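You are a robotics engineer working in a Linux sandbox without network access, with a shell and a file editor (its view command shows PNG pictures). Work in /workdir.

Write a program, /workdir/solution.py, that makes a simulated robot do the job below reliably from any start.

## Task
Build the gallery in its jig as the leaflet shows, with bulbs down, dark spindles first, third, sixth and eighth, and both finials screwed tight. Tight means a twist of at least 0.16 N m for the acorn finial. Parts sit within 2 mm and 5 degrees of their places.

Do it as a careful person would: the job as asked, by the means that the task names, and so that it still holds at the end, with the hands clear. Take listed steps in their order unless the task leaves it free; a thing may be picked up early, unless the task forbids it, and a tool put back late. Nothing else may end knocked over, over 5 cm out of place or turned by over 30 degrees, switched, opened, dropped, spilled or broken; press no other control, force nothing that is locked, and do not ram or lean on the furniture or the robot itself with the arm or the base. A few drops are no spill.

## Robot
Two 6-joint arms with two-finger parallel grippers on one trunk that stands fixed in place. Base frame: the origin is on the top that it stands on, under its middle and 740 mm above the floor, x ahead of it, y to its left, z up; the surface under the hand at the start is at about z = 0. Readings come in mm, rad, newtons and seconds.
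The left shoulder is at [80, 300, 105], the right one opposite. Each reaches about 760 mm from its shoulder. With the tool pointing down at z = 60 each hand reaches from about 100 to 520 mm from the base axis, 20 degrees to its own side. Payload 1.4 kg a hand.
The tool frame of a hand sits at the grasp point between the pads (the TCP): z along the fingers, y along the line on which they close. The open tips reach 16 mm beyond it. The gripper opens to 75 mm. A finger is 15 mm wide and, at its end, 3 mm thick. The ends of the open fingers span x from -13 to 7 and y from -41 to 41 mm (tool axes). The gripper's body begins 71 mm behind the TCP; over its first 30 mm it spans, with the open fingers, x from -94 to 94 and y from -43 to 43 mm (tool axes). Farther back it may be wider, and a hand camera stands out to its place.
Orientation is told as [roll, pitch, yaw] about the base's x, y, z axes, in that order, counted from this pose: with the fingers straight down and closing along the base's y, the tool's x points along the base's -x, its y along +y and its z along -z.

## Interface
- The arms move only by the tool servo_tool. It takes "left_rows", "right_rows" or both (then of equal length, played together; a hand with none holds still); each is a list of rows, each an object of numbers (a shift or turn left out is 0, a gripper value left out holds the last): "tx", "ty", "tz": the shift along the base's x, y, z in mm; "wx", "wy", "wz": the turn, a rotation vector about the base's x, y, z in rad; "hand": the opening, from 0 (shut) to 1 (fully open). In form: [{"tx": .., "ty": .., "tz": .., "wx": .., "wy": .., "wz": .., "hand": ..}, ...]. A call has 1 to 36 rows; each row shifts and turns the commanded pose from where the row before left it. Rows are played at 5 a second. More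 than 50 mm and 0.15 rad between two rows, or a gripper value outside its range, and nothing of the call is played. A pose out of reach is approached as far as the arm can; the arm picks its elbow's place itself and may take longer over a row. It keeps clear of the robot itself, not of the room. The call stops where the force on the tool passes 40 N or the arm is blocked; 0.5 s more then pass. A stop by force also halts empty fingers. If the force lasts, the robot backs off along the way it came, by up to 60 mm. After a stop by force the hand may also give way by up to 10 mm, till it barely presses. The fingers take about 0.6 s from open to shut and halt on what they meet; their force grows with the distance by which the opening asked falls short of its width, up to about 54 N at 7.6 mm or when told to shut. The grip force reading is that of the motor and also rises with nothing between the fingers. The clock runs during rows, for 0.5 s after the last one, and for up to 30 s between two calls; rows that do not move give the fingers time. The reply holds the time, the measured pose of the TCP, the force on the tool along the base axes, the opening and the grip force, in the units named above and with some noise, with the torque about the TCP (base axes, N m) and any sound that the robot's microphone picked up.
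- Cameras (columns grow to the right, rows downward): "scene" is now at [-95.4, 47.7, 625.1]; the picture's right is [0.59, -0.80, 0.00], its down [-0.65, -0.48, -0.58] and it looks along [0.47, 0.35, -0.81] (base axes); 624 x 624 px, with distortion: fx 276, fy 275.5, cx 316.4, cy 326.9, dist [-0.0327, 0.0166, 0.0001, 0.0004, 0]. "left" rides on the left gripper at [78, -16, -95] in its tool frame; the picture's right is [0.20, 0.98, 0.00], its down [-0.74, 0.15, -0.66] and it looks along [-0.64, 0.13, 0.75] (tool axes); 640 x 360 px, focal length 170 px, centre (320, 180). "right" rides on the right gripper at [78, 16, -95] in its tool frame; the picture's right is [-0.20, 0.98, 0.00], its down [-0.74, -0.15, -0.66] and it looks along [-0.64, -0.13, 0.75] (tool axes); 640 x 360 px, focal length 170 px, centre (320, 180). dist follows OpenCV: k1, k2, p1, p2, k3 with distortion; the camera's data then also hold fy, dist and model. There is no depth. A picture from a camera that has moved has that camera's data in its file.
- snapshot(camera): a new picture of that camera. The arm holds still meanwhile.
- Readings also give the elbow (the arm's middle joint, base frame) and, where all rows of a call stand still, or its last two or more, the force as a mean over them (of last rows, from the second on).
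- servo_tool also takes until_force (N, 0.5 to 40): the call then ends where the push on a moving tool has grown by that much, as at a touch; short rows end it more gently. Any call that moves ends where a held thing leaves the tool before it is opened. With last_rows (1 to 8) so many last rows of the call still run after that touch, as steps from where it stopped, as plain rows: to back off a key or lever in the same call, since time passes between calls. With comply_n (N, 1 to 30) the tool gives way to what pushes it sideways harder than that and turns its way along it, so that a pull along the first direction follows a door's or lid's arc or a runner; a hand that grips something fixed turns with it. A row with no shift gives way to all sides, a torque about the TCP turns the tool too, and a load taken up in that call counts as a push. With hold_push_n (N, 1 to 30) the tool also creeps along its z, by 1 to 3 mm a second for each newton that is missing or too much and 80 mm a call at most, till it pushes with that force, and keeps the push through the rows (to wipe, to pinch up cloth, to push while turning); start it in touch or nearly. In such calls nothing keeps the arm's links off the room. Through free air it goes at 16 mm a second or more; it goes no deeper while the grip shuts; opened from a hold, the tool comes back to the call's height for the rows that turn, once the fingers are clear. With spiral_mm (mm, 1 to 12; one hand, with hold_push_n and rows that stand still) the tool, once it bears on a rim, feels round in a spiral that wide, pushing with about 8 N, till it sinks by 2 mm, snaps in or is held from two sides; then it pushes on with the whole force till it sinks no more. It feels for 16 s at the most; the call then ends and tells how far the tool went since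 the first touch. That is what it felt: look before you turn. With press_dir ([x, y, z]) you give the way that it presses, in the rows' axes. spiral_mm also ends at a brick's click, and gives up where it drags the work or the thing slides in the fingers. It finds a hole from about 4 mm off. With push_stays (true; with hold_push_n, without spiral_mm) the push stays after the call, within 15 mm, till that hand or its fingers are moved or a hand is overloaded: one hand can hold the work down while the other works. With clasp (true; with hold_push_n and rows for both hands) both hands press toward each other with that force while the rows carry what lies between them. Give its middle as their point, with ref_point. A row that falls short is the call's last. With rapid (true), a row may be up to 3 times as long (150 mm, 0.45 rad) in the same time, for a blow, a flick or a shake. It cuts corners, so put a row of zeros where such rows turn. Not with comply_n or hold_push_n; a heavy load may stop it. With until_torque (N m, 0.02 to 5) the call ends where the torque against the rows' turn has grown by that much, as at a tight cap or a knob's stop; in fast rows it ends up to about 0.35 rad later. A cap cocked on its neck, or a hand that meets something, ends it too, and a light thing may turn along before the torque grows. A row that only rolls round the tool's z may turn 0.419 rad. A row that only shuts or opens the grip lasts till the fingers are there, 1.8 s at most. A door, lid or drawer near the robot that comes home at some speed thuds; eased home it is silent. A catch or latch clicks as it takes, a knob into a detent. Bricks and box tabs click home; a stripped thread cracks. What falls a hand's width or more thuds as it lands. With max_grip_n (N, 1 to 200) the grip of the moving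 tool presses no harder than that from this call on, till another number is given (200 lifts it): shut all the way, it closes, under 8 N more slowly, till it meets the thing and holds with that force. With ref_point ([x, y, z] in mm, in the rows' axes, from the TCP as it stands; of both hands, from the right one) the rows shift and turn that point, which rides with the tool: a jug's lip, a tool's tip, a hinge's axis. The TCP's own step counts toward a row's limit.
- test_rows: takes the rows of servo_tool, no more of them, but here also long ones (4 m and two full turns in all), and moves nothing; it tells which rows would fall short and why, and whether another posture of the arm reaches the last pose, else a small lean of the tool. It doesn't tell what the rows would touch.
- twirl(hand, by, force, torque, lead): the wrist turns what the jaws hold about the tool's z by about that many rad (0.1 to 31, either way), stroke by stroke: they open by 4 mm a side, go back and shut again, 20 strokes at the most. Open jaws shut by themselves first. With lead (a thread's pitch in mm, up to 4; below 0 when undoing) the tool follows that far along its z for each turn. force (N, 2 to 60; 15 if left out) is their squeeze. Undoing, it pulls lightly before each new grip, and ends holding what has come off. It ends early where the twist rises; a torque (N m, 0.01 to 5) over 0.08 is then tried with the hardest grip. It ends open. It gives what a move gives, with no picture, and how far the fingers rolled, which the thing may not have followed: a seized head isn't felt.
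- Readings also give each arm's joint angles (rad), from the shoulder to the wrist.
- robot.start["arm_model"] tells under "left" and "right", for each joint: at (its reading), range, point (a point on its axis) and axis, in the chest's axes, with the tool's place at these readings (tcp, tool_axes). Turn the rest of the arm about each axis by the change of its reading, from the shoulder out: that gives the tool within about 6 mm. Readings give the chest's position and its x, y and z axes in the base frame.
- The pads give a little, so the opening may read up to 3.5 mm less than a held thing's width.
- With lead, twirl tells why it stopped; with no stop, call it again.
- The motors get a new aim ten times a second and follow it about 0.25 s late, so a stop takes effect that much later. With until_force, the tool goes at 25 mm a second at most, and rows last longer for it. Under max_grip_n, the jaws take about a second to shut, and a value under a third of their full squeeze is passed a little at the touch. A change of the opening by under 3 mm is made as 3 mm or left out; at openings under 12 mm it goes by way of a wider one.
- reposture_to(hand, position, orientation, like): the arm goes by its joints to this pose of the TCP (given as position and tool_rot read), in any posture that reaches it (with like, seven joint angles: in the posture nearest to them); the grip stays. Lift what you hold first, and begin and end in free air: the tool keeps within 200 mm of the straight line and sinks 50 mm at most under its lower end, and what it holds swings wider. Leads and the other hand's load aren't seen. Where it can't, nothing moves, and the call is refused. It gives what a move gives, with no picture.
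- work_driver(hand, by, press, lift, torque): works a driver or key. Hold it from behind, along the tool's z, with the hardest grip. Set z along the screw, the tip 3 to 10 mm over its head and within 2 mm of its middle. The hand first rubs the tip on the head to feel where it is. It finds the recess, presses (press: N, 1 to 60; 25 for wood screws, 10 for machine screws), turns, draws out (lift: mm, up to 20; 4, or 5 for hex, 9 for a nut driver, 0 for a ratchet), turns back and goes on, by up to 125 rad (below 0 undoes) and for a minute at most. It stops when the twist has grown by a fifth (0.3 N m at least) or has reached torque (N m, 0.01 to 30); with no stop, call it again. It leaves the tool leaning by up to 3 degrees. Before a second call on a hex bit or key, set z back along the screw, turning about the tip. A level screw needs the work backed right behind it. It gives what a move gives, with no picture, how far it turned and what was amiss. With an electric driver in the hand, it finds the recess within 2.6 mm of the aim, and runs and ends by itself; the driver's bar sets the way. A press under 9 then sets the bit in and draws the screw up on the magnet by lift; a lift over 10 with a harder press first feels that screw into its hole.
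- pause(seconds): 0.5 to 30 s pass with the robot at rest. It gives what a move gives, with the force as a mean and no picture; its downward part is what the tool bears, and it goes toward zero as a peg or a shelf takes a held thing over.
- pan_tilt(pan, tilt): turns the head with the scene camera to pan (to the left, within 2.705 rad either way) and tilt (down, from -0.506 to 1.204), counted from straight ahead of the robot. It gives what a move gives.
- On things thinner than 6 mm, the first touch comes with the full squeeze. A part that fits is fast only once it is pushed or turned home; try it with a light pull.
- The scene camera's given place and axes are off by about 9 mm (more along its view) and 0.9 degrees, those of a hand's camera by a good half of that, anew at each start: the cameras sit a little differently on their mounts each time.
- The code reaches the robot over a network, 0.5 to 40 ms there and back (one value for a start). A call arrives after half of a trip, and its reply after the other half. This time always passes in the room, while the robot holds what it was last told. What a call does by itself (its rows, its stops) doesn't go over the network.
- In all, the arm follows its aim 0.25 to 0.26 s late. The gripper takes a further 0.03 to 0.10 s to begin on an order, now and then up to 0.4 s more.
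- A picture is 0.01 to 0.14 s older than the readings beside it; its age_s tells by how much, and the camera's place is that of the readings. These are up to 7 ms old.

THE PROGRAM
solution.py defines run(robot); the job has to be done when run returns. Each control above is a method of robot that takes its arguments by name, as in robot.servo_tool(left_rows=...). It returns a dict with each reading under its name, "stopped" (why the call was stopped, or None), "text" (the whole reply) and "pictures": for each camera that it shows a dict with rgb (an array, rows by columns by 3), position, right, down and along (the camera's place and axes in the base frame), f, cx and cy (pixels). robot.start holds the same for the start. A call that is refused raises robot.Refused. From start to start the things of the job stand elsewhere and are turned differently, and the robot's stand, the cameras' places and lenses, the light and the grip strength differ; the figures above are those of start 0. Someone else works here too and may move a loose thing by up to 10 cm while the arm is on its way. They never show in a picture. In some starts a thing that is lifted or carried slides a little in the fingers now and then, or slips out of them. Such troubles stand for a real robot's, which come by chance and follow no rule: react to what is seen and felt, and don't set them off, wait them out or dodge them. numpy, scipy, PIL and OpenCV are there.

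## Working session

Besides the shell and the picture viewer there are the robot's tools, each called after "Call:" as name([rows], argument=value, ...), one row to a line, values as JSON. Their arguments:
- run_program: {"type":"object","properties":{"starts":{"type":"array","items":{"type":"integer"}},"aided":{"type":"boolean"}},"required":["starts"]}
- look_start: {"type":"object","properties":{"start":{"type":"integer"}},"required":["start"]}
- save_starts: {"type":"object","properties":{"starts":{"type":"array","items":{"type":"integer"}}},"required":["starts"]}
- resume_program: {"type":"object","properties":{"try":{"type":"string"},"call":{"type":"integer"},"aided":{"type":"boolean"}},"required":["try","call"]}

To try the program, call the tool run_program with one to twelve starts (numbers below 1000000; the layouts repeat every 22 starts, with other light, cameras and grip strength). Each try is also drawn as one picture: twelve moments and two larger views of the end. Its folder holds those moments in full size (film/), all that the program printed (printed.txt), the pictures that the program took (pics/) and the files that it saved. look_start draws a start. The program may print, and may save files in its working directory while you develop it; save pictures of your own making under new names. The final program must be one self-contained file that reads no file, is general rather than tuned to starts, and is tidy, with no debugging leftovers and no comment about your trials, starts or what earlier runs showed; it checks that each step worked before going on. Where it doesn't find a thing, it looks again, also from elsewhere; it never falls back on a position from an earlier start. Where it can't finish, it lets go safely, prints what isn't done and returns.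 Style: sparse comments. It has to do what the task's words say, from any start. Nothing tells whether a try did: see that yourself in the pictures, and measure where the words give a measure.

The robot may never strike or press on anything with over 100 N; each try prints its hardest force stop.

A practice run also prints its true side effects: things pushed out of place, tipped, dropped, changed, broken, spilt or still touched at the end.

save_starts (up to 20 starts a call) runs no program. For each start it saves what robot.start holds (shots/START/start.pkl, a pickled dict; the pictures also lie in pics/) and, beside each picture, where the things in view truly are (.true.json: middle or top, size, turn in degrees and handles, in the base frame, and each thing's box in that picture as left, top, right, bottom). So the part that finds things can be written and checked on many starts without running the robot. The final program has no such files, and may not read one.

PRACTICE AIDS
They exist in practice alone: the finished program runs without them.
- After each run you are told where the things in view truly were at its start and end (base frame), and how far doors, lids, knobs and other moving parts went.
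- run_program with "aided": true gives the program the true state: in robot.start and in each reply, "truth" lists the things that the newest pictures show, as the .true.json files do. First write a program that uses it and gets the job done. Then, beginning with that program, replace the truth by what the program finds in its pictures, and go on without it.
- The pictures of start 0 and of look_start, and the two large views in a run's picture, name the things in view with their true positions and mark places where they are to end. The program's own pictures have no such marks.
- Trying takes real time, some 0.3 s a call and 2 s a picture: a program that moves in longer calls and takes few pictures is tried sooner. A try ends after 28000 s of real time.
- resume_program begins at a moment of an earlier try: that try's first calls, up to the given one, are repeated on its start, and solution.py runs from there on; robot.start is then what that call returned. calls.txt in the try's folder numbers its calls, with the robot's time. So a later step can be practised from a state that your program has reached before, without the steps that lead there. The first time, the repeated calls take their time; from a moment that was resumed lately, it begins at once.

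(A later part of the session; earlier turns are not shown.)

```bash
cd /workdir; ls; wc -l src/*.py dev/*.py /tmp/h_hands_old.py; cat src/a_geometry.py
```

```text
dev
pics
runs
shots
solution.py
src
start0
   239 src/a_geometry.py
   105 src/b_kinematics.py
   190 src/c_vision.py
   226 src/d_world.py
   113 src/e_arm.py
   148 src/f_planner.py
   153 src/g_search.py
   141 src/h_scout.py
    44 dev/ba0.py
    19 dev/base0.py
     5 dev/build.py
    18 dev/col.py
    19 dev/cover.py
    14 dev/dbg1.py
    25 dev/det.py
    17 dev/det2.py
    31 dev/det3.py
    29 dev/det4.py
    16 dev/det5.py
    28 dev/det6.py
    24 dev/devlib.py
    31 dev/err0.py
    37 dev/err1.py
    21 dev/exp1.py
    13 dev/exp10.py
    13 dev/exp11.py
    17 dev/exp2.py
    23 dev/exp3.py
    19 dev/exp4.py
    27 dev/exp5.py
    27 dev/exp6.py
    23 dev/exp7.py
    14 dev/exp8.py
    20 dev/exp9.py
    56 dev/exp_base.py
    66 dev/fing0.py
    53 dev/geo0.py
    80 dev/kin0.py
    10 dev/leaf.py
    17 dev/maps.py
    43 dev/mock.py
    19 dev/mont.py
    23 dev/off1.py
   132 dev/vis0.py
    13 dev/zoom.py
   146 /tmp/h_hands_old.py
  2547 total
"""Builds the spindle gallery in its jig. Lengths are in mm, angles in rad."""
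from functools import lru_cache
from itertools import product

import cv2
import numpy as np

EYE = np.eye(3)
X, Y, Z = EYE


# ---------------------------------------------------------------- poses

def dot(a, b):
    return np.einsum('...i,...i', a, b)


def norm(v):
    return np.sqrt(dot(v, v))


def unit(v):
    return v / np.maximum(norm(v), 1e-9)[..., None]


def turn(w):
    return cv2.Rodrigues(np.array(w, float))[0]


def pose(p=(0, 0, 0), R=EYE):
    T = np.eye(4)
    T[:3, :3], T[:3, 3] = R, p
    return T


def spin(w):
    return pose(R=turn(w))


def flat(x, y, z, yaw=0.0):
    return pose((x, y, z), turn(Z * yaw))


def inv(T):
    return pose(-T[:3, 3] @ T[:3, :3], T[:3, :3].T)


def carry(T, points):
    return np.asarray(points, float) @ T[:3, :3].T + T[:3, 3]


def shifted(T, by):
    return pose(T[:3, 3] + by, T[:3, :3])


def nudged(T, twist):
    return pose(T[:3, 3] + twist[:3], turn(twist[3:]) @ T[:3, :3])


def about(point, w):
    R = turn(w)
    return pose(point - R @ point, R)


def gap(A, B):
    """The twist that nudges A to B."""
    return np.r_[B[:3, 3] - A[:3, 3], cv2.Rodrigues(B[:3, :3] @ A[:3, :3].T)[0].ravel()]


def lever(r):
    """Moves a twist to a point that lies r away."""
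    M = np.eye(6)
    M[:3, 3:] = [[0, r[2], -r[1]], [-r[2], 0, r[0]], [r[1], -r[0], 0]]
    return M


def both(R):
    return np.kron(np.eye(2), R)


def swing(a, b):
    """The shortest turn from direction a to direction b."""
    c = np.cross(a, b)
    return turn(unit(c) * np.arctan2(norm(c), np.dot(a, b)))


def lean(T):
    return np.arccos(np.clip(T[2, 2], -1, 1))


def heading(v):
    return np.arctan2(v[1], v[0])


# ---------------------------------------------------------------- shapes

class Shape:
    """Boxes and turned profiles, with the edges that a camera sees of them."""
    RIM, HOLE, CREASE, UNSEEN = range(4)
    WEIGHT = np.array([1, 1, 0.35, 0], np.float32)

    def __init__(self, boxes=(), blocks=(), lathes=(), holes=(), lines=(), drums=(), bulk=(), step=6.0):
        self.boxes = [np.array(b, float) for b in (*boxes, *blocks)]
        self.lathes = [(x * X + y * Y, np.array(profile, float)) for x, y, profile in lathes]
        self.step, marks, bands = step, [], []
        for box, i, a, b in product(self.boxes[:len(boxes)], range(3), (0, 1), (0, 1)):
            j, k = (i + 1) % 3, (i + 2) % 3
            ends = box.copy()
            ends[:, j], ends[:, k] = box[a, j], box[b, k]
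            marks += self.line(*ends, EYE[j] * (2 * a - 1), EYE[k] * (2 * b - 1))
        for line in lines:
            marks += self.line(*np.array(line, float))
        for x, y, z, r, up in holes:
            marks += self.ring(np.array([x, y, z]), r, (0, up), (0, up), self.HOLE)
        for centre, profile in self.lathes:
            steps = np.diff(profile, axis=0)
            normals = unit(steps[:, ::-1] * [1, -1])
            for i, n in enumerate(normals):
                if i and np.linalg.det(normals[i - 1:i + 1]) > 0.7:
                    marks += self.ring(centre + Z * profile[i, 1], profile[i, 0], normals[i - 1], n, self.RIM)
                count = int(np.ceil(norm(steps[i]) / 3)) if n[0] > 0.2 else 0
                bands += [[*centre[:2], *(profile[i] + steps[i] * (k + 0.5) / count), *n] for k in range(count)]
        self.marks, self.bands = np.array(marks).reshape(-1, 13), np.array(bands).reshape(-1, 6)
        self.solids = np.array([[*b.mean(0), *(b[1] - b[0]) / 2, 0] for b in self.boxes + list(np.array(bulk))]
                               + [[x, y, (lo + hi) / 2, r, r, (hi - lo) / 2, 1] for x, y, r, lo, hi in drums])
        rounds = [(x, y, z, r) for x, y, r, lo, hi in drums for z in np.linspace(lo, hi, int((hi - lo) / 10) + 2)]
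        self.cloud = np.array([m[:3] for m in marks] + [
            (x + r * np.cos(a), y + r * np.sin(a), z) for x, y, z, r in rounds for a in np.arange(6) * np.pi / 3])
        self.count = len(marks) + 2 * len(bands)
        self.middle = (self.cloud.min(0) + self.cloud.max(0)) / 2
        self.radius = norm(self.cloud - self.middle).max()

    def line(self, p, q, a, b):
        length = norm(q - p)
        count = int(max(1, min(length, 9 * np.sqrt(length)) / self.step))
        return [[*(p + (q - p) * (k + 0.5) / count), *unit(q - p), *a, *b, self.RIM] for k in range(count)]

    def ring(self, centre, r, a, b, kind):
        count = int(np.clip(r * 2.2, 10, 24))
        sense = a[1] if kind == self.HOLE else 1
        spokes = [turn(Z * (k + 0.5) * 2 * np.pi / count)[:, 0] for k in range(count)]
        return [[*(centre + r * e), *np.cross(Z, e) * sense, *(a[0] * e + a[1] * Z), *(b[0] * e + b[1] * Z), kind]
                for e in spokes]

    def edges(self, eye, every=1):
        """For one eye or many: edge points, the normals of their sight planes, and their kinds."""
        eye, marks = eye[..., None, :], self.marks[::every].astype(eye.dtype)
        points, tangent, a, b = np.split(marks[:, :12], 4, axis=1)
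        sight, rim = unit(eye - points), marks[:, 12] == self.RIM
        fa, fb, normal = dot(sight, a), dot(sight, b), unit(np.cross(tangent, sight))
        normal[rim & (dot(normal, a + b) < 0)] *= -1
        kind = np.where(rim & (np.minimum(fa, fb) > 0), self.CREASE, marks[:, 12].astype(int))
        kind[np.maximum(fa, fb) < np.where(rim, 0.08, 0.25)] = self.UNSEEN
        out = [(points + 0 * sight, normal, kind)]
        x, y, r, z, nr, nz = self.bands[::every].astype(eye.dtype).T
        ex, ey, ez = eye[..., 0] - x, eye[..., 1] - y, eye[..., 2] - z
        c = (nr * r - nz * ez) / (nr * np.hypot(ex, ey) + 1e-9)
        for side in (-1, 1):
            f = np.arctan2(ey, ex) + side * np.arccos(np.clip(c, -1, 1))
            u, v = np.cos(f), np.sin(f)
            out.append((np.stack([x + r * u, y + r * v, z + 0 * f], -1), np.stack([nr * u, nr * v, nz + 0 * f], -1),
                        np.where(np.abs(c) < 0.95, self.RIM, self.UNSEEN)))
        return [np.concatenate(part, eye.ndim - 2) for part in zip(*out)]

    def hides(self, eye, points, grow=-0.25):
        far, ray = norm(points - eye) - 0.5, unit(points - eye)
        ray[np.abs(ray) < 1e-9] = 1e-9
        hidden = np.zeros(len(points), bool)
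        for lo, hi in self.boxes:
            a, b = (lo - grow - eye) / ray, (hi + grow - eye) / ray
            enter, leave = np.minimum(a, b).max(1), np.maximum(a, b).min(1)
            hidden |= (enter < leave) & (enter < far) & (leave > 0)
        for centre, profile in self.lathes:
            e, level = eye - centre, ray[:, 0] ** 2 + ray[:, 1] ** 2
            mid = -(ray[:, :2] @ e[:2]) / level
            half = np.sqrt(np.maximum(((profile[:, 0].max() + grow) ** 2 - e[:2] @ e[:2]) / level + mid ** 2, 0))
            a, b = (profile[0, 1] - grow - e[2]) / ray[:, 2], (profile[-1, 1] + grow - e[2]) / ray[:, 2]
            enter = np.maximum(np.maximum(mid - half, np.minimum(a, b)), 0)
            leave = np.minimum(np.minimum(mid + half, np.maximum(a, b)), far)
            i = np.nonzero(enter < leave)[0]
            if len(i):
                depth = enter[i, None] + (leave - enter)[i, None] * np.linspace(0.02, 0.98, 14)
                p = e + depth[..., None] * ray[i, None]
                wall = np.interp(p[..., 2], profile[1:-1, 1], profile[1:-1, 0]) + grow
                hidden[i] |= (norm(p[..., :2]) < wall).any(1)
        return hidden


JIG_TOP, BOARD_TOP, RACK_TOP = 26.0, 9.0, 21.0
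FOOT_HIGH, TOP_HIGH, POST_HIGH, ROD_HIGH, TENON = 20.0, 16.0, 60.0, 106.0, 9.0
HOLES = (np.arange(8) - 3.5) * 28
RODS = (-127.0, 127.0)
RACK_HOLES = list(product((-100, -45, 10, 65), (0, 75)))


def slab(x, y, lo, hi):
    return (-x, -y, lo), (x, y, hi)


def jig_shape():
    top, inner, outer, tip, end, back = 34.5, 18.4, 31.3, 109.5, 145.5, 158.5
    blocks, lines = [], []
    for s, t in product((-1, 1), (-1, 1)):
        for a, b in (((tip, inner), (back, outer)), ((end, 0), (back, inner))):
            blocks.append(np.sort([(s * a[0], t * a[1], JIG_TOP), (s * b[0], t * b[1], top)], axis=0))
        path = np.array([(end, 0), (end, inner), (tip, inner), (tip, outer), (back, outer), (back, 0)]) * [s, t]
        for a, b, n in zip(path, path[1:], (-s * X, -t * Y, -s * X, t * Y, s * X)):
            lines += [((*a, top), (*b, top), n, Z), ((*a, JIG_TOP), (*b, JIG_TOP), n, -Z)]
    return Shape(boxes=[slab(back, 100, 0, JIG_TOP)], blocks=blocks, lines=lines)


def leaflet_shape():
    corners = np.array([(-210, -96, 2), (210, -96, 2), (210, 42, 264), (-210, 42, 264)], float)
    face = unit(np.cross(X, corners[2] - corners[1]))
    lines = [(a, b, face, 0.1 * unit(np.cross(b - a, face)) - face) for a, b in zip(corners, np.roll(corners, -1, 0))]
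    return Shape(lines=lines, bulk=[((-212, 23 * k - 98, 0), (212, 96, 44 * k + 46)) for k in range(6)], step=9)


BOARD = slab(164.7, 144.7, 0, BOARD_TOP)
ROD = [(0, 20), (2.7, 20), (2.7, 105.5), (0, 105.5)]
SPINDLE = [(0, 0), (3.9, 0), (3.9, 9), (7.3, 9.01), (7.3, 13.8), (4.4, 17.8), (8.1, 23.6), (8.1, 31.6), (6.4, 42),
           (4.7, 49), (6.2, 54.5), (6.9, 58.7), (6.9, 68.9), (3.9, 68.91), (3.9, 77.3), (0, 77.3)]
POST = [(0, 0), (11.7, 0), (11.7, 12.4), (9.3, 15), (9.7, 30), (9.3, 45), (11.7, 47.6), (11.7, 59.8), (0, 59.8)]
FINIAL = [(0, 0), (11.7, 0), (13.7, 3), (13.7, 13.3), (12.4, 15), (11.2, 20), (9, 26), (3.5, 30.5), (0, 32)]
SHAPES = {
    'jig': jig_shape(),
    'leaflet': leaflet_shape(),
    'board': Shape(boxes=[BOARD], step=9),
    'stand': Shape(boxes=[BOARD] + [((-124.6, y - 16, BOARD_TOP), (90, y + 16, RACK_TOP)) for y in (0, 75)], step=8),
    'foot rail': Shape(boxes=[slab(144.9, 17.6, 0, 19.7)], lathes=[(x, 0, ROD) for x in RODS],
                       holes=[(x, 0, FOOT_HIGH, 4.1, 1) for x in HOLES], drums=[(x, 0, 3, 20, ROD_HIGH) for x in RODS]),
    'top rail': Shape(boxes=[slab(144.7, 14.4, 0, 15.7)], holes=[(x, 0, TOP_HIGH, 3, 1) for x in RODS]),
    'spindle': Shape(lathes=[(0, 0, SPINDLE)], drums=[(0, 0, 4.2, 0, 78), (0, 0, 7.3, 9, 69), (0, 0, 8.5, 22, 38)]),
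    'post': Shape(lathes=[(0, 0, POST)], holes=[(0, 0, POST_HIGH, 3, 1), (0, 0, 0, 3, -1)], drums=[(0, 0, 12, 0, 60)]),
    'finial': Shape(lathes=[(0, 0, FINIAL)], holes=[(0, 0, 0, 3, -1)],
                    drums=[(0, 0, 14, 0, 15), (0, 0, 11.5, 15, 24), (0, 0, 7, 24, 32)]),
}
```

```bash
cd /workdir; cat src/b_kinematics.py src/c_vision.py
```

```text
# ---------------------------------------------------------------- arm geometry

LOW = np.array([-2.583, -1.535, 0.035, -1.535, 0.035, -2.059])
HIGH = np.array([3.019, 2.059, 3.054, 1.535, 3.106, 2.059])
SHOULDER, UPPER, FORE, CRANK, WRIST = np.array([20.0, 0, 105]), 264.0, 245.0, 60.0, 74.0
TOOL = np.array([44.0, 0, 166.3])
MASSES = np.array([1.47, 0.98, 0.47, 0.4, 0.7])
DOWN = np.diag([-1.0, 1, -1])

# A finger's corners in the tool frame, y counted outward from its gripping face.
FINGER_TIP = np.array([(3.6, -0.6, 16), (6.0, 2.5, 16), (-2.2, 0, 16), (-2.2, 3, 16), (-16.8, 0.2, 0.5), (-16.8, 5, 0.5),
                       (6.5, 7.5, -12.8), (6.5, 1, -12.8), (-28.4, 1, -12.8), (-28.4, 7.5, -12.8)])
FINGER_ROOT = np.vstack([FINGER_TIP[-4:], [(6.6, 23.5, -51), (6.5, 3.2, -51), (8, 25, -72), (8, 3, -72),
                                           (-69.7, 3.8, -60), (-69.7, 24, -60)]])
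FINGER_FRONT = np.array([(6.04, 2.53, 15.87), (6.5, 7.48, -12.75), (6.65, 23.5, -51)])
FINGER_BACK = np.array([(-2.23, 0.03, 16), (-16.8, 0.22, 0.47), (-51, 2.5, -38.8)])
FINGER_INNER = np.array([(3.58, -0.58, 15.86), (6.46, 3.16, -51)])
PALM = np.array(list(product((-94, 8), (-48, 48), (-60, -125))), float)
FULL_OPEN = 75.0


def base_of(side):
    return np.array([60.0, 300 * side, 0])


def chain(q, side):
    """The tool's pose, and a point and a direction on each joint's axis."""
    R = turn(Z * -side * q[0])
    points, axes = [base_of(side)], [Z * -side]
    for link, angle in zip((SHOULDER, UPPER * Z, FORE * Z - CRANK * X), q[1:4]):
        points.append(points[-1] + R @ link)
        axes.append(R[:, 1])
        R = R @ turn(Y * angle)
    points += [points[-1] + WRIST * R[:, 2]] * 2
    axes.append(-side * R[:, 0])
    R = R @ turn(X * -side * (q[4] - np.pi / 2))
    axes.append(-side * R[:, 2])
    R = R @ turn(Z * -side * q[5])
    return pose(points[-1] + R @ TOOL, R), np.array(points), np.array(axes)


def joints(T, side):
    """Joint angles for a tool pose; a pose too far away gets a straight elbow beyond its limit."""
    w = T[:3, 3] - T[:3, :3] @ TOOL - base_of(side)
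    M = turn(Z * -heading(w)) @ T[:3, :3]
    pitch, yaw = np.arctan2(M[0, 2], M[2, 2]), np.arcsin(np.clip(-M[1, 2], -1, 1))
    pitch = (pitch + 1) % (2 * np.pi) - 1
    N = turn(X * -yaw) @ turn(Y * -pitch) @ M
    x = np.hypot(w[0], w[1]) - SHOULDER[0] - WRIST * np.sin(pitch)
    z = w[2] - SHOULDER[2] - WRIST * np.cos(pitch)
    fore = np.hypot(FORE, CRANK)
    c = (x * x + z * z - UPPER ** 2 - fore ** 2) / (2 * UPPER * fore)
    bend = np.arccos(np.clip(c, -1, 1))
    q1 = np.arctan2(x, z) - np.arctan2(fore * np.sin(bend), UPPER + fore * np.cos(bend))
    q2 = bend + np.arctan2(CRANK, FORE) if c < 0.98 else -1.0
    return np.array([-side * heading(w), q1, q2, pitch - q1 - q2, np.pi / 2 - side * yaw, -side * heading(N[:, 0])])


def leeway(q):
    return min((q - LOW).min(), (HIGH - q).min())


def gravity(T, points, axes):
    """The torque of the arm's own weight on each joint, in N m."""
    centres = np.vstack([(points[1:4] + points[2:5]) / 2, points[4] + 20 * T[:3, 2], carry(T, (-40, 0, -85))])
    out = np.zeros(6)
    for j in range(1, 6):
        arm = MASSES[j - 1:] @ (centres[j - 1:] - points[j])
        out[j] = 9.81e-3 * (axes[j, 1] * arm[0] - axes[j, 0] * arm[1])
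    return out


def lens_mount(side):
    axes = np.array([(0.2033 * side, 0.9791, 0), (-0.7385, 0.1532 * side, -0.6566), (-0.6428, 0.1336 * side, 0.7543)])
    u, _, v = np.linalg.svd(axes.T)
    return pose((77.88, -16.12 * side, -94.85), u @ v)


def on_finger(points, sign, width):
    return (points + Y * width / 2) * [1, sign, 1]


@lru_cache(None)
def hand_balls(side, width):
    """Balls (x, y, z, radius) in the tool frame that cover the fingers and the body."""
    finger = []
    for z in (14.5, 11, 7, 3, -2, -7, -13, -20, -28, -37, -47, -58):
        thick = np.interp(-z, (-16, 12.8, 51), (3, 7.5, 23.5))
        back = np.interp(-z, (-16, -0.5, 60), (-5, -18, -70)) + thick / 2
        front = 7 - thick / 2
        finger += [(x, thick / 2, z, thick * 0.55) for x in np.linspace(back, front, int((front - back) / thick * 1.3) + 2)]
    finger = np.array(finger)
    fingers = np.vstack([np.c_[on_finger(finger[:, :3], sign, width), finger[:, 3]] for sign in (-1, 1)])
    body = [(x, y, z, 17) for x in np.linspace(-80, -5, 5) for y in (-32, -11, 11, 32) for z in (-76, -98)]
    body += [(78, -16 * side, -97, 23), (50, -10 * side, -108, 18), (25, -5 * side, -112, 18)]
    body += [(-44, 0, z, 38) for z in (-125, -150, -175)]
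    return fingers, np.array(body, float)


def arm_balls(points, axes, side):
    links = [points[k] + (points[k + 1] - points[k]) * f for k in (2, 3) for f in (0, 0.25, 0.5, 0.75)]
    motor = [points[4] + side * axes[4] * d for d in (35, 65)]
    return np.array(links + motor), np.array([45] * 8 + [36] * 2)


# ---------------------------------------------------------------- pictures

class View:
    """A picture with the pose of its camera, and the state of the arm that took it."""

    def __init__(self, picture, arm=None):
        self.rgb, self.f, self.arm = picture['rgb'], picture['f'], arm
        self.centre = np.array([picture['cx'], picture['cy']]) - 0.35
        if 'dist' in picture:
            ideal = np.array([[self.f, 0, picture['cx']], [0, self.f, picture['cy']], [0, 0, 1]])
            real = ideal.copy()
            real[1, 1] = picture['fy']
            self.rgb = cv2.undistort(self.rgb, real, np.array(picture['dist']), None, ideal)
        u, _, v = np.linalg.svd(np.array([picture['right'], picture['down'], picture['along']]).T)
        self.T = pose(picture['position'], u @ v)
        soft = cv2.GaussianBlur(self.rgb.astype(np.float32), (0, 0), 0.6) + 40
        self.tones = cv2.transform(soft, np.array([[0.33, 0.33, 0.33], [1.2, -1.2, 0], [0.45, 0.45, -0.9]], np.float32))
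        self.mask = np.zeros(self.rgb.shape[:2], np.uint8)
        self.maps = {}
        if arm is not None:
            self.state = joints(self.T @ inv(arm.mount), arm.side), arm.sense, arm.width

    @property
    def eye(self):
        return self.T[:3, 3]

    def project(self, points):
        v = (points - self.eye) @ self.T[:3, :3]
        return self.centre + self.f * v[..., :2] / np.maximum(v[..., 2:], 1), v[..., 2]

    def onto(self, pixels, z):
        """Where the sight lines of these pixels meet the level z."""
        rays = np.c_[(pixels - self.centre) / self.f, np.ones(len(pixels))] @ self.T[:3, :3].T
        return self.eye + rays * ((z - self.eye[2]) / np.minimum(rays[:, 2], -1e-6))[:, None]

    def shows(self, pixels, depth):
        high, wide = self.mask.shape
        x, y = pixels[..., 0], pixels[..., 1]
        ok = (depth > 20) & (x > 3) & (x < wide - 4) & (y > 3) & (y < high - 4)
        i = np.where(ok[..., None], pixels + 0.5, 0).astype(int)
        return ok & (self.mask[i[..., 1], i[..., 0]] == 0)

    def paint(self, image, hull, value):
        pixels, depth = self.project(hull)
        if depth.max() > 5:
            cv2.fillConvexPoly(image, cv2.convexHull(np.clip(pixels, -9e3, 9e3).round().astype(np.int32)), value)

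    def cover(self, hulls, margin):
        """Masks these convex bodies out."""
        self.mask[:], self.maps = 0, {}
        for hull in hulls:
            self.paint(self.mask, hull, 1)
        self.mask = cv2.dilate(self.mask, np.ones((2 * margin + 1,) * 2, np.uint8))

    def sample(self, image, pixels):
        pixels = pixels.astype(np.float32)
        return cv2.remap(image, pixels[..., 0], pixels[..., 1], cv2.INTER_LINEAR, borderMode=cv2.BORDER_REPLICATE)

    def flow(self, points, about):
        """How the points move in the picture under a twist about a point."""
        R = self.T[:3, :3]
        v = (points - self.eye) @ R
        J = self.f * (R.T[:2] - (v[:, :2] / v[:, 2:])[..., None] * R.T[2]) / v[:, 2, None, None]
        return np.concatenate([J, np.cross((points - about)[:, None], J)], 2)

    def seek(self, edges, reach):
        """How far along its normal each edge truly lies, and how strong it is there."""
        count = int(reach.max() * 2) + 4
        k, normal = np.arange(-count, count + 1) * 0.5, edges.normal[:, None]
        across = edges.pixels[:, None] + k[:, None] * normal
        profile = sum(self.sample(self.tones, across + a * normal[..., ::-1] * [1, -1]) for a in (-0.8, 0, 0.8)) / 3
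        slope, k = profile[:, 2:] - profile[:, :-2], k[2:-2]
        e = norm(slope) / profile[..., 0].mean(1)[:, None]
        e[(edges.kind[:, None] == Shape.HOLE) & (slope[..., 0] < 0)] = 0
        before, at, after, reach = e[:, :-2], e[:, 1:-1], e[:, 2:], reach[:, None]
        peak = (at >= before) & (at > after) & (np.abs(k) <= reach + 0.25)
        merit = peak * at / (at + 0.1) * np.exp(-0.5 * (k / reach) ** 2)
        i = np.arange(len(e)), merit.argmax(1)
        offset = k[i[1]] + 0.25 * (before[i] - after[i]) / np.minimum(before[i] - 2 * at[i] + after[i], -1e-6)
        return np.where(peak[i], offset, 9), at[i] * peak[i]

    def lines(self):
        """The strength of the thinned edges, and the direction of their normals."""
        if 0 not in self.maps:
            gx, gy = (cv2.Sobel(self.tones, cv2.CV_32F, i, 1 - i, scale=0.125) / self.tones[..., :1] for i in (1, 0))
            xx, xy, yy = dot(gx, gx), dot(gx, gy), dot(gy, gy)
            total, angle = xx + yy, np.arctan2(*(cv2.GaussianBlur(m, (0, 0), 1) for m in (2 * xy, xx - yy))) / 2
            slope = [(np.sqrt(total) * part(angle) * 1e4).astype(np.int16) for part in (np.cos, np.sin)]
            ridge = (cv2.Canny(*slope, 150, 150, L2gradient=True) > 0) & (self.mask == 0)
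            self.maps[0] = ridge * total / (total + 0.035 ** 2), angle
        return self.maps[0]

    def edge_map(self, blur):
        """The edges, blurred, for eight directions."""
        if blur not in self.maps:
            strength, angle = self.lines()
            shares = [np.square(np.cos(angle - k * np.pi / 8)) for k in range(8)]
            layers = np.array([cv2.GaussianBlur(strength * cv2.pow(share, 6), (0, 0), blur) for share in shares])
            self.maps[blur] = (np.minimum(layers * (2.5 * blur), 1) * 255).astype(np.uint8)
        return self.maps[blur]

    def support(self, pixels, normal, blur):
        high, wide = self.mask.shape
        way = np.round(np.arctan2(normal[..., 1], normal[..., 0]) / np.pi * 8).astype(int) % 8
        x, y = np.clip(pixels[..., 0] + 0.5, 0, wide - 1), np.clip(pixels[..., 1] + 0.5, 0, high - 1)
        return self.edge_map(blur)[way, y.astype(int), x.astype(int)] / 255

    def merit(self, shape, poses, blur, every):
        """The support for a shape's edges at each of many poses, and the weight of the edges in view."""
        out = np.zeros((2, len(poses)))
        pixels, depth = self.project(poses[:, :3, 3])
        beyond = (np.abs(pixels - self.centre) - self.centre).max(1) * depth / self.f
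        for i in np.array_split(np.nonzero((depth > 20) & (beyond < shape.radius))[0], len(poses) // 3000 + 1):
            local = (inv(self.T) @ poses[i]).astype(np.float32)
            R, p = local[:, :3, :3], local[:, None, :3, 3]
            points, normal, kind = shape.edges(-(p @ R)[:, 0], every)
            points, normal = points @ R.transpose(0, 2, 1) + p, normal @ R.transpose(0, 2, 1)
            pixels = self.centre + self.f * points[..., :2] / np.maximum(points[..., 2:], 1)
            weight = self.shows(pixels, points[..., 2]) * Shape.WEIGHT[kind]
            out[:, i] = dot(weight, self.support(pixels, normal, blur)), weight.sum(1)
        return out * every / shape.count * np.minimum(300 / norm(poses[:, :3, 3] - self.eye), 1.5)

    def hunt(self, edges, flow, cov, rng):
        """Random search, coarse to fine, for the twist that lays the edges on the picture."""
        root = np.linalg.cholesky(cov + 1e-12 * np.eye(6))
        i = rng.permutation(len(flow))[:300]
        flow = flow[i] @ root
        spread = np.sqrt((flow ** 2).sum((1, 2)).mean())
        tries = rng.normal(size=(3000, 6))
        for k, blur in enumerate([b for b in (5, 3) if b < spread * 0.7] + [2, 2, 1, 1, 1]):
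            pixels = edges.pixels[i] + (tries @ flow.reshape(-1, 6).T).reshape(len(tries), -1, 2)
            merit = self.support(pixels, edges.normal[i], blur).mean(1) - 0.002 * (tries ** 2).sum(1)
            best = tries[np.argsort(-merit)[:30]]
            tries = np.vstack([best, np.repeat(best, 25, 0) + rng.normal(size=(750, 6)) * 0.3 * 0.65 ** k])
        return root @ best[0]


class Edges:
    """Edge points as a view shows them, without those that something hides."""

    def __init__(self, view, points, normal, kind, ok):
        self.points, self.kind = points[ok], kind[ok]
        self.pixels = view.project(self.points)[0]
        self.normal = unit((normal[ok] @ view.T[:3, :3])[:, :2])

    def __len__(self):
        return len(self.points)

    @classmethod
    def of(cls, view, shape, T, blockers):
        points, normal, kind = shape.edges(carry(inv(T), view.eye))
        points = carry(T, points)
        ok = view.shows(*view.project(points)) & (kind != Shape.UNSEEN)
        rays = unit(points - view.eye)
        for other, place in [(shape, T), *blockers]:
            to = carry(place, other.middle) - view.eye
            i = np.nonzero(ok & (to @ to - (rays @ to) ** 2 < other.radius ** 2))[0]
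            if len(i):
                back = inv(place)
                ok[i] = ~other.hides(carry(back, view.eye), carry(back, points[i]), -0.25 if place is T else 0.3)
        return cls(view, points, normal @ T[:3, :3].T, kind, ok)

    @classmethod
    def of_fingers(cls, view, T, width):
        lines = []
        for sign in (-1, 1):
            inside = width / 2 - sign * carry(inv(T), view.eye)[1]
            for path, seen in ((FINGER_FRONT, True), (FINGER_BACK, inside > 5), (FINGER_INNER, inside < -3)):
                path = carry(T, on_finger(path, sign, width))
                lines += [(a + (b - a) * f, b - a) for a, b in zip(path, path[1:]) if seen for f in np.linspace(0.1, 0.9, 8)]
        points, tangent = np.array(lines).transpose(1, 0, 2)
        return cls(view, points, np.cross(tangent, points - view.eye), np.zeros(len(points), int), np.ones(len(points), bool))


def evidence(edges, rows, offset, strength, miss, tolerance):
    """Information matrix and vector of a twist, less what a bias common to all edges could explain."""
    weight = (strength > 0.03) * strength / (strength + 0.1) / (1 + (miss / tolerance) ** 2) ** 2
    weight *= Shape.WEIGHT[edges.kind]
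    weight /= 0.4 ** 2 * (1 + weight.sum() / 80)
    A = np.c_[rows, edges.normal, edges.kind == Shape.RIM, edges.kind == Shape.HOLE]
    H, g = A.T @ (weight[:, None] * A), A.T @ (weight * offset)
    bias = np.linalg.inv(H[6:, 6:] + np.diag(np.array([0.12, 0.12, 0.25, 0.3]) ** -2))
    return H[:6, :6] - H[:6, 6:] @ bias @ H[6:, :6], g[:6] - H[:6, 6:] @ bias @ g[6:]


def agreement(edges, strength, miss):
    weight = Shape.WEIGHT[edges.kind]
    return weight @ ((strength > 0.03) & (np.abs(miss) < 0.9)) / weight.sum()
```

```bash
cd /workdir; cat src/d_world.py src/e_arm.py
```

```text
# ---------------------------------------------------------------- what is known of arms and things

SEEN = 0.6


def doubt(xy, z, tilt, yaw):
    return np.diag(np.array([xy, xy, z, tilt, tilt, yaw]) ** 2)


class Thing:
    """A part. T is its pose in the base frame, or in the tool frame of the arm that holds it."""

    def __init__(self, kind):
        self.kind, self.shape, self.T = kind, SHAPES[kind], None
        self.arm = self.index = self.on = self.dark = None
        self.match = self.share = 0

    def correct(self, d):
        if self.T is not None:
            self.T = nudged(self.T, d)

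    @property
    def place(self):
        return self.T if self.arm is None else self.arm.tool @ self.T

    @property
    def middle(self):
        return carry(self.place, self.shape.middle)


class Body:
    """How an arm truly stands for its readings: base, zeros, sag, play, slack and camera mount."""
    BASE, ZERO, SAG, PLAY, SLACK, MOUNT = (slice(k, k + 6) for k in range(0, 36, 6))
    SLACK_SIZE = 0.002

    def __init__(self, side):
        self.side, self.mount, self.q, self.sense = side, lens_mount(side), np.zeros(6), np.zeros(6)
        self.index, self.errors = None, np.zeros(36)
        self.errors[self.SAG] = [0, 0.0007, 0.0014, 0.003, 0.015, 0.01]

    def prior(self):
        free = float(self.side < 0)
        return np.diag(np.r_[8 * free + 0.01, 8 * free + 0.01, 4, 0.012, 0.02, 1e-5, 0.03 * free + 1e-5, [0.025] * 5,
                             1e-5, 0.0005, 0.0008, 0.003, 0.012, 0.015, 0.002, [0.0007] * 5, [self.SLACK_SIZE] * 6,
                             3.5, 3.5, 3.5, 0.007, 0.007, 0.007] ** 2)

    def correct(self, d):
        self.errors = self.errors + d

    def stand(self):
        """The true pose of the frame in which the arm is read."""
        origin = base_of(self.side)
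        return nudged(pose(origin), self.errors[self.BASE]) @ pose(-origin)

    def offsets(self, load):
        e = self.errors
        return e[self.ZERO] + e[self.SAG] * load + e[self.PLAY] * self.sense + e[self.SLACK]

    def true(self, q):
        """The tool's true pose at these readings, and its twist by the errors."""
        load = gravity(*chain(q + self.errors[self.ZERO], self.side))
        T, points, axes = chain(q + self.offsets(load), self.side)
        J = np.vstack([np.cross(axes, T[:3, 3] - points).T, axes.T])
        by_base = lever(T[:3, 3] - base_of(self.side))
        return self.stand() @ T, np.hstack([by_base, J, J * load, J * self.sense, J, np.zeros((6, 6))])

    @property
    def tool(self):
        return self.true(self.q)[0]

    def camera(self):
        T, J = self.true(self.q)
        C = T @ nudged(self.mount, self.errors[self.MOUNT])
        J = lever(C[:3, 3] - T[:3, 3]) @ J
        J[:, self.MOUNT] = both(T[:3, :3])
        return C, J

    def aim(self, T):
        """The readings at which the tool truly stands at T."""
        q = joints(inv(self.stand()) @ T, self.side)
        return q - self.offsets(gravity(*chain(q, self.side)))


class World:
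    """A Kalman filter over the arms' errors and the things' poses, fed with the edges in the hands' pictures."""

    def __init__(self):
        self.cov, self.owners = np.zeros((0, 0)), []
        self.rng = np.random.default_rng(0)

    @property
    def things(self):
        """The things whose place is known."""
        return [owner for owner in self.owners if isinstance(owner, Thing) and owner.T is not None]

    def enlist(self, owner, cov=np.zeros((6, 6))):
        n = len(self.cov)
        owner.index = slice(n, n + len(cov))
        self.cov = np.pad(self.cov, (0, len(cov)))
        self.cov[owner.index, owner.index] = cov
        self.owners.append(owner)
        return owner

    def remember(self):
        return self.cov.copy(), [dict(vars(owner)) for owner in self.owners]

    def recall(self, memory):
        self.cov = memory[0].copy()
        for owner, state in zip(self.owners, memory[1]):
            vars(owner).update(state)

    def put(self, thing, T, cov, arm=None, on=None):
        """Gives a thing a new pose, uncertain by cov and by as much as the thing that it sits on."""
        thing.T, thing.arm, thing.on, i = T, arm, on, thing.index
        J = np.zeros((6, len(self.cov)))
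        if on is not None:
            J[:, on.index] = lever(T[:3, 3] - on.T[:3, 3])
        rows = J @ self.cov
        self.cov[i], self.cov[:, i] = rows, rows.T
        self.cov[i, i] = rows @ J.T + cov

    def loosen(self, thing, cov):
        self.cov[thing.index, thing.index] += cov

    def fade(self, arm, keep):
        """An arm's slack is drawn anew as it moves."""
        i = arm.index.start + np.arange(36)[Body.SLACK]
        arm.errors = arm.errors.copy()
        arm.errors[Body.SLACK] *= keep
        self.cov[i] *= keep
        self.cov[:, i] *= keep
        self.cov[i, i] += (1 - keep ** 2) * Body.SLACK_SIZE ** 2

    def correct(self, d):
        for owner in self.owners:
            owner.correct(d[owner.index])

    def sighting(self, view, thing):
        """A thing's edges (for None the fingers'), their flow, and its twist before the camera by the errors."""
        arm = view.arm
        view.T, by_camera = arm.camera()
        tool, by_tool = arm.true(arm.q)
        J = np.zeros((6, len(self.cov)))
        if thing is None:
            T, edges = tool, Edges.of_fingers(view, tool, arm.width)
            J[:, arm.index] = by_tool
        else:
            T = thing.place
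            edges = Edges.of(view, thing.shape, T, [(t.shape, t.place) for t in self.things if t is not thing])
            J[:, thing.index] = np.eye(6) if thing.arm is None else both(tool[:3, :3])
            if thing.arm is not None:
                J[:, arm.index] = lever(T[:3, 3] - tool[:3, 3]) @ by_tool
        J[:, arm.index] -= lever(T[:3, 3] - view.eye) @ by_camera
        return edges, view.flow(edges.points, T[:3, 3]), J

    def solve(self, cov, facts, done):
        """The correction still due after the one done, and the new covariance."""
        info = sum(J.T @ H @ J for J, H, g in facts)
        cov = np.linalg.solve(np.eye(len(cov)) + cov @ info, cov)
        cov = (cov + cov.T) / 2
        return cov @ (sum(J.T @ g for J, H, g in facts) + info @ done) - done, cov

    def polish(self, view, targets, cov, done, reaches):
        """Iterated update from the nearest edges. Returns the correction, the covariance and each target's match."""
        after, matches = cov, {}
        for most in reaches:
            seen = []
            for target in targets:
                edges, flow, J = self.sighting(view, target)
                if len(edges) >= 10:
                    rows = (edges.normal[..., None] * flow).sum(1)
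                    reach = np.clip(1.3 + 2 * np.sqrt(dot(rows @ (J @ after @ J.T), rows)), 1.5, most)
                    seen.append((target, edges, J, rows, *view.seek(edges, reach), reach))
            if not seen:
                break
            step = np.zeros(len(cov))
            for k in range(4):
                facts = [(J, *evidence(edges, rows, offset, strength, offset - rows @ (J @ step), reach * (0.5 + 0.5 ** k)))
                         for _, edges, J, rows, offset, strength, reach in seen]
                step, after = self.solve(cov, facts, done)
            self.correct(step)
            done = done + step
            matches = {target: agreement(edges, strength, offset - rows @ (J @ step))
                       for target, edges, J, rows, offset, strength, _ in seen}
        return done, after, matches

    def absorb(self, view, targets):
        """Takes in what a picture shows of the targets. Returns for each one in view its match and the share in view."""
        arm = view.arm
        blur = np.sqrt(np.diag(self.cov)[arm.index][Body.MOUNT][:3].max())
        view.T = arm.camera()[0]
        view.cover([carry(arm.tool, hull) for hull in arm.hulls()], 2 + int(blur * 1.5))
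        sizes = {t: len(self.sighting(view, t)[0]) for t in targets}
        done, cov, matches, good = np.zeros(len(self.cov)), self.cov, {}, []
        for target in sorted((t for t in targets if sizes[t] >= 10), key=lambda t: (t is not None, -sizes[t])):
            edges, flow, J = self.sighting(view, target)
            if len(edges) < 10:
                continue
            C, start = J @ cov @ J.T, np.zeros(len(cov))
            if ((flow @ C) * flow).sum((1, 2)).mean() > 1.5 ** 2:
                start = cov @ J.T @ np.linalg.solve(C + 1e-12 * np.eye(6), view.hunt(edges, flow, C, self.rng))
                self.correct(start)
            step, after, match = self.polish(view, [target], cov, start, (3, 2))
            matches[target] = match.get(target, 0)
            if matches[target] > (0.72 if start.any() else SEEN):
                good.append(target)
                done, cov = done + step, after
            else:
                self.correct(-step)
        done, self.cov, final = self.polish(view, good, self.cov, done, (1.6, 1.6))
        matches.update(final)
        view.T = arm.camera()[0]
        return {t: (match, sizes[t] / t.shape.count) for t, match in matches.items() if t is not None}

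    def review(self, view, targets):
        """Absorbs an earlier picture."""
        arm = view.arm
        now = arm.q, arm.sense, arm.width
        arm.q, arm.sense, arm.width = view.state
        self.fade(arm, 0)
        seen = self.absorb(view, targets)
        self.fade(arm, 0)
        arm.q, arm.sense, arm.width = now
        return seen


# ---------------------------------------------------------------- moving an arm

ALLOWANCE = np.array([3, 3, 3, 0.015, 0.015, 0.02])


class Trouble(Exception):
    """A step did not work."""


class Arm(Body):
    """One arm. Poses given to it are true ones; it sends the readings that lead there."""

    def __init__(self, robot, world, name):
        super().__init__(1 if name == 'left' else -1)
        self.robot, self.world, self.name, self.held = robot, world, name, None
        world.enlist(self, self.prior())
        self.read(robot.start)
        self.sent, self.allowance, self.ready = self.reading, np.zeros(6), False

    def read(self, reply):
        roll, pitch, yaw = reply[self.name + '_tool_rot']
        self.reading = pose(reply[self.name + '_position'], turn(Z * yaw) @ turn(Y * pitch) @ turn(X * roll) @ DOWN)
        self.q, self.width = joints(self.reading, self.side), reply[self.name + '_grip_width']
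        self.force = np.array(reply.get(self.name + '_mean force', reply[self.name + '_ft_force']))
        self.torque, self.reply = np.array(reply[self.name + '_wrist_torque']), reply

    def hulls(self):
        return [on_finger(part, sign, self.width) for part in (FINGER_TIP, FINGER_ROOT) for sign in (-1, 1)] + [PALM]

    def play(self, poses, width=None, **options):
        """Plays poses of the readings' frame as rows. Returns whether all of them were played."""
        for first in range(0, len(poses), 36):
            rows, moved, last, sense = [], 0.0, self.sent, self.sense
            for T in poses[first:first + 36]:
                q = joints(T, self.side)
                if leeway(q) < -0.08:
                    raise Trouble('a pose is out of reach')
                if leeway(q) < 0.01:
                    q = np.clip(q, LOW + 0.01, HIGH - 0.01)
                    T = chain(q, self.side)[0]
                rows.append(dict(zip(('tx', 'ty', 'tz', 'wx', 'wy', 'wz'), gap(last, T).tolist())))
                if width is not None:
                    rows[-1]['hand'] = float(min(width / FULL_OPEN, 1))
                step = q - joints(last, self.side)
                last, sense, moved = T, np.clip(sense + step / 0.004, -1, 1), moved + np.abs(step).max()
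            try:
                reply = self.robot.servo_tool(**{self.name + '_rows': rows}, **options)
            except self.robot.Refused as refusal:
                raise Trouble(f'a move was refused ({refusal})')
            self.read(reply)
            self.sent, self.sense = last, sense
            self.world.fade(self, 0.99 * np.exp(-moved / 0.5))
            if reply['stopped'] or 'out of reach' in reply['text']:
                self.sent = self.reading
                return False
        return True

    def glide(self, goal, step):
        """Poses on the straight way from the last one sent to goal."""
        twist = gap(self.sent, goal)
        count = int(max(norm(twist[:3]) / step, norm(twist[3:]) / min(0.14, step / 150))) + 1
        return [nudged(self.sent, twist * (k + 1) / count) for k in range(count)]

    def go(self, T, step=15, rest=0, **options):
        poses = self.glide(chain(self.aim(T), self.side)[0], step)
        return self.play(poses + poses[-1:] * rest, **options)

    def nudge(self, twist, step=10, rest=0, **options):
        poses = self.glide(nudged(self.sent, np.r_[twist, np.zeros(6 - len(twist))]), step)
        return self.play(poses + poses[-1:] * rest, **options)

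    def follow(self, postures, pace=1.0, **options):
        """Moves through these postures, easing in and out."""
        ends = [joints(self.sent, self.side), *postures]
        path = np.vstack([np.linspace(a, b, 12, endpoint=False) for a, b in zip(ends, postures)] + [ends[-1]])
        probe = [chain(q, self.side)[0] for q in path]
        steps = np.array([gap(a, b) for a, b in zip(probe, probe[1:])])
        rows = np.r_[0, np.cumsum(np.maximum(norm(steps[:, :3]) / 44, norm(steps[:, 3:]) / 0.135) / pace + 1e-9)]
        k = np.arange(int(rows[-1]) + 3)
        done = np.cumsum(np.minimum(np.minimum(k + 1, len(k) - k) / 3, 1))
        return self.play([chain([np.interp(s, rows, angles) for angles in path.T], self.side)[0]
                          for s in done * rows[-1] / done[-1]], **options)

    def eased(self, T, pivot):
        """T, leaning outward about the pivot as far as the wrist needs at that height."""
        axis = unit(np.cross(pivot - base_of(self.side), Z))
        for _ in range(5):
            T = about(pivot, axis * max(0, self.aim(T)[3] - HIGH[3] + 0.035)) @ T
        return T

    def steer(self, T, **options):
        """Goes to T with the allowance for the joints' friction, and learns that anew."""
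        ok = self.go(nudged(T, self.allowance), **options)
        miss = gap(self.tool, T)
        self.allowance = np.clip(self.allowance + 0.6 * miss, -ALLOWANCE, ALLOWANCE)
        return miss if ok else None

    def grip(self, width, force=200):
        self.play([self.sent] * (3 if width else 7), width, max_grip_n=force)

    def snapshot(self):
        view = View(self.robot.snapshot(camera=self.name)['pictures'][self.name], self)
        self.q = view.state[0]
        return view

    def balls(self):
        """Centres and radii of balls that cover the whole arm."""
        T, points, axes = chain(self.q, self.side)
        centres, radii = arm_balls(points, axes, self.side)
        upper, hand = np.linspace(points[1], points[2], 5), carry(T, [(0, 0, -20), (-45, 0, -90), (45, 0, -90), (-44, 0, -150)])
        return np.vstack([centres, upper, hand]), np.r_[radii, [50] * 9]
```

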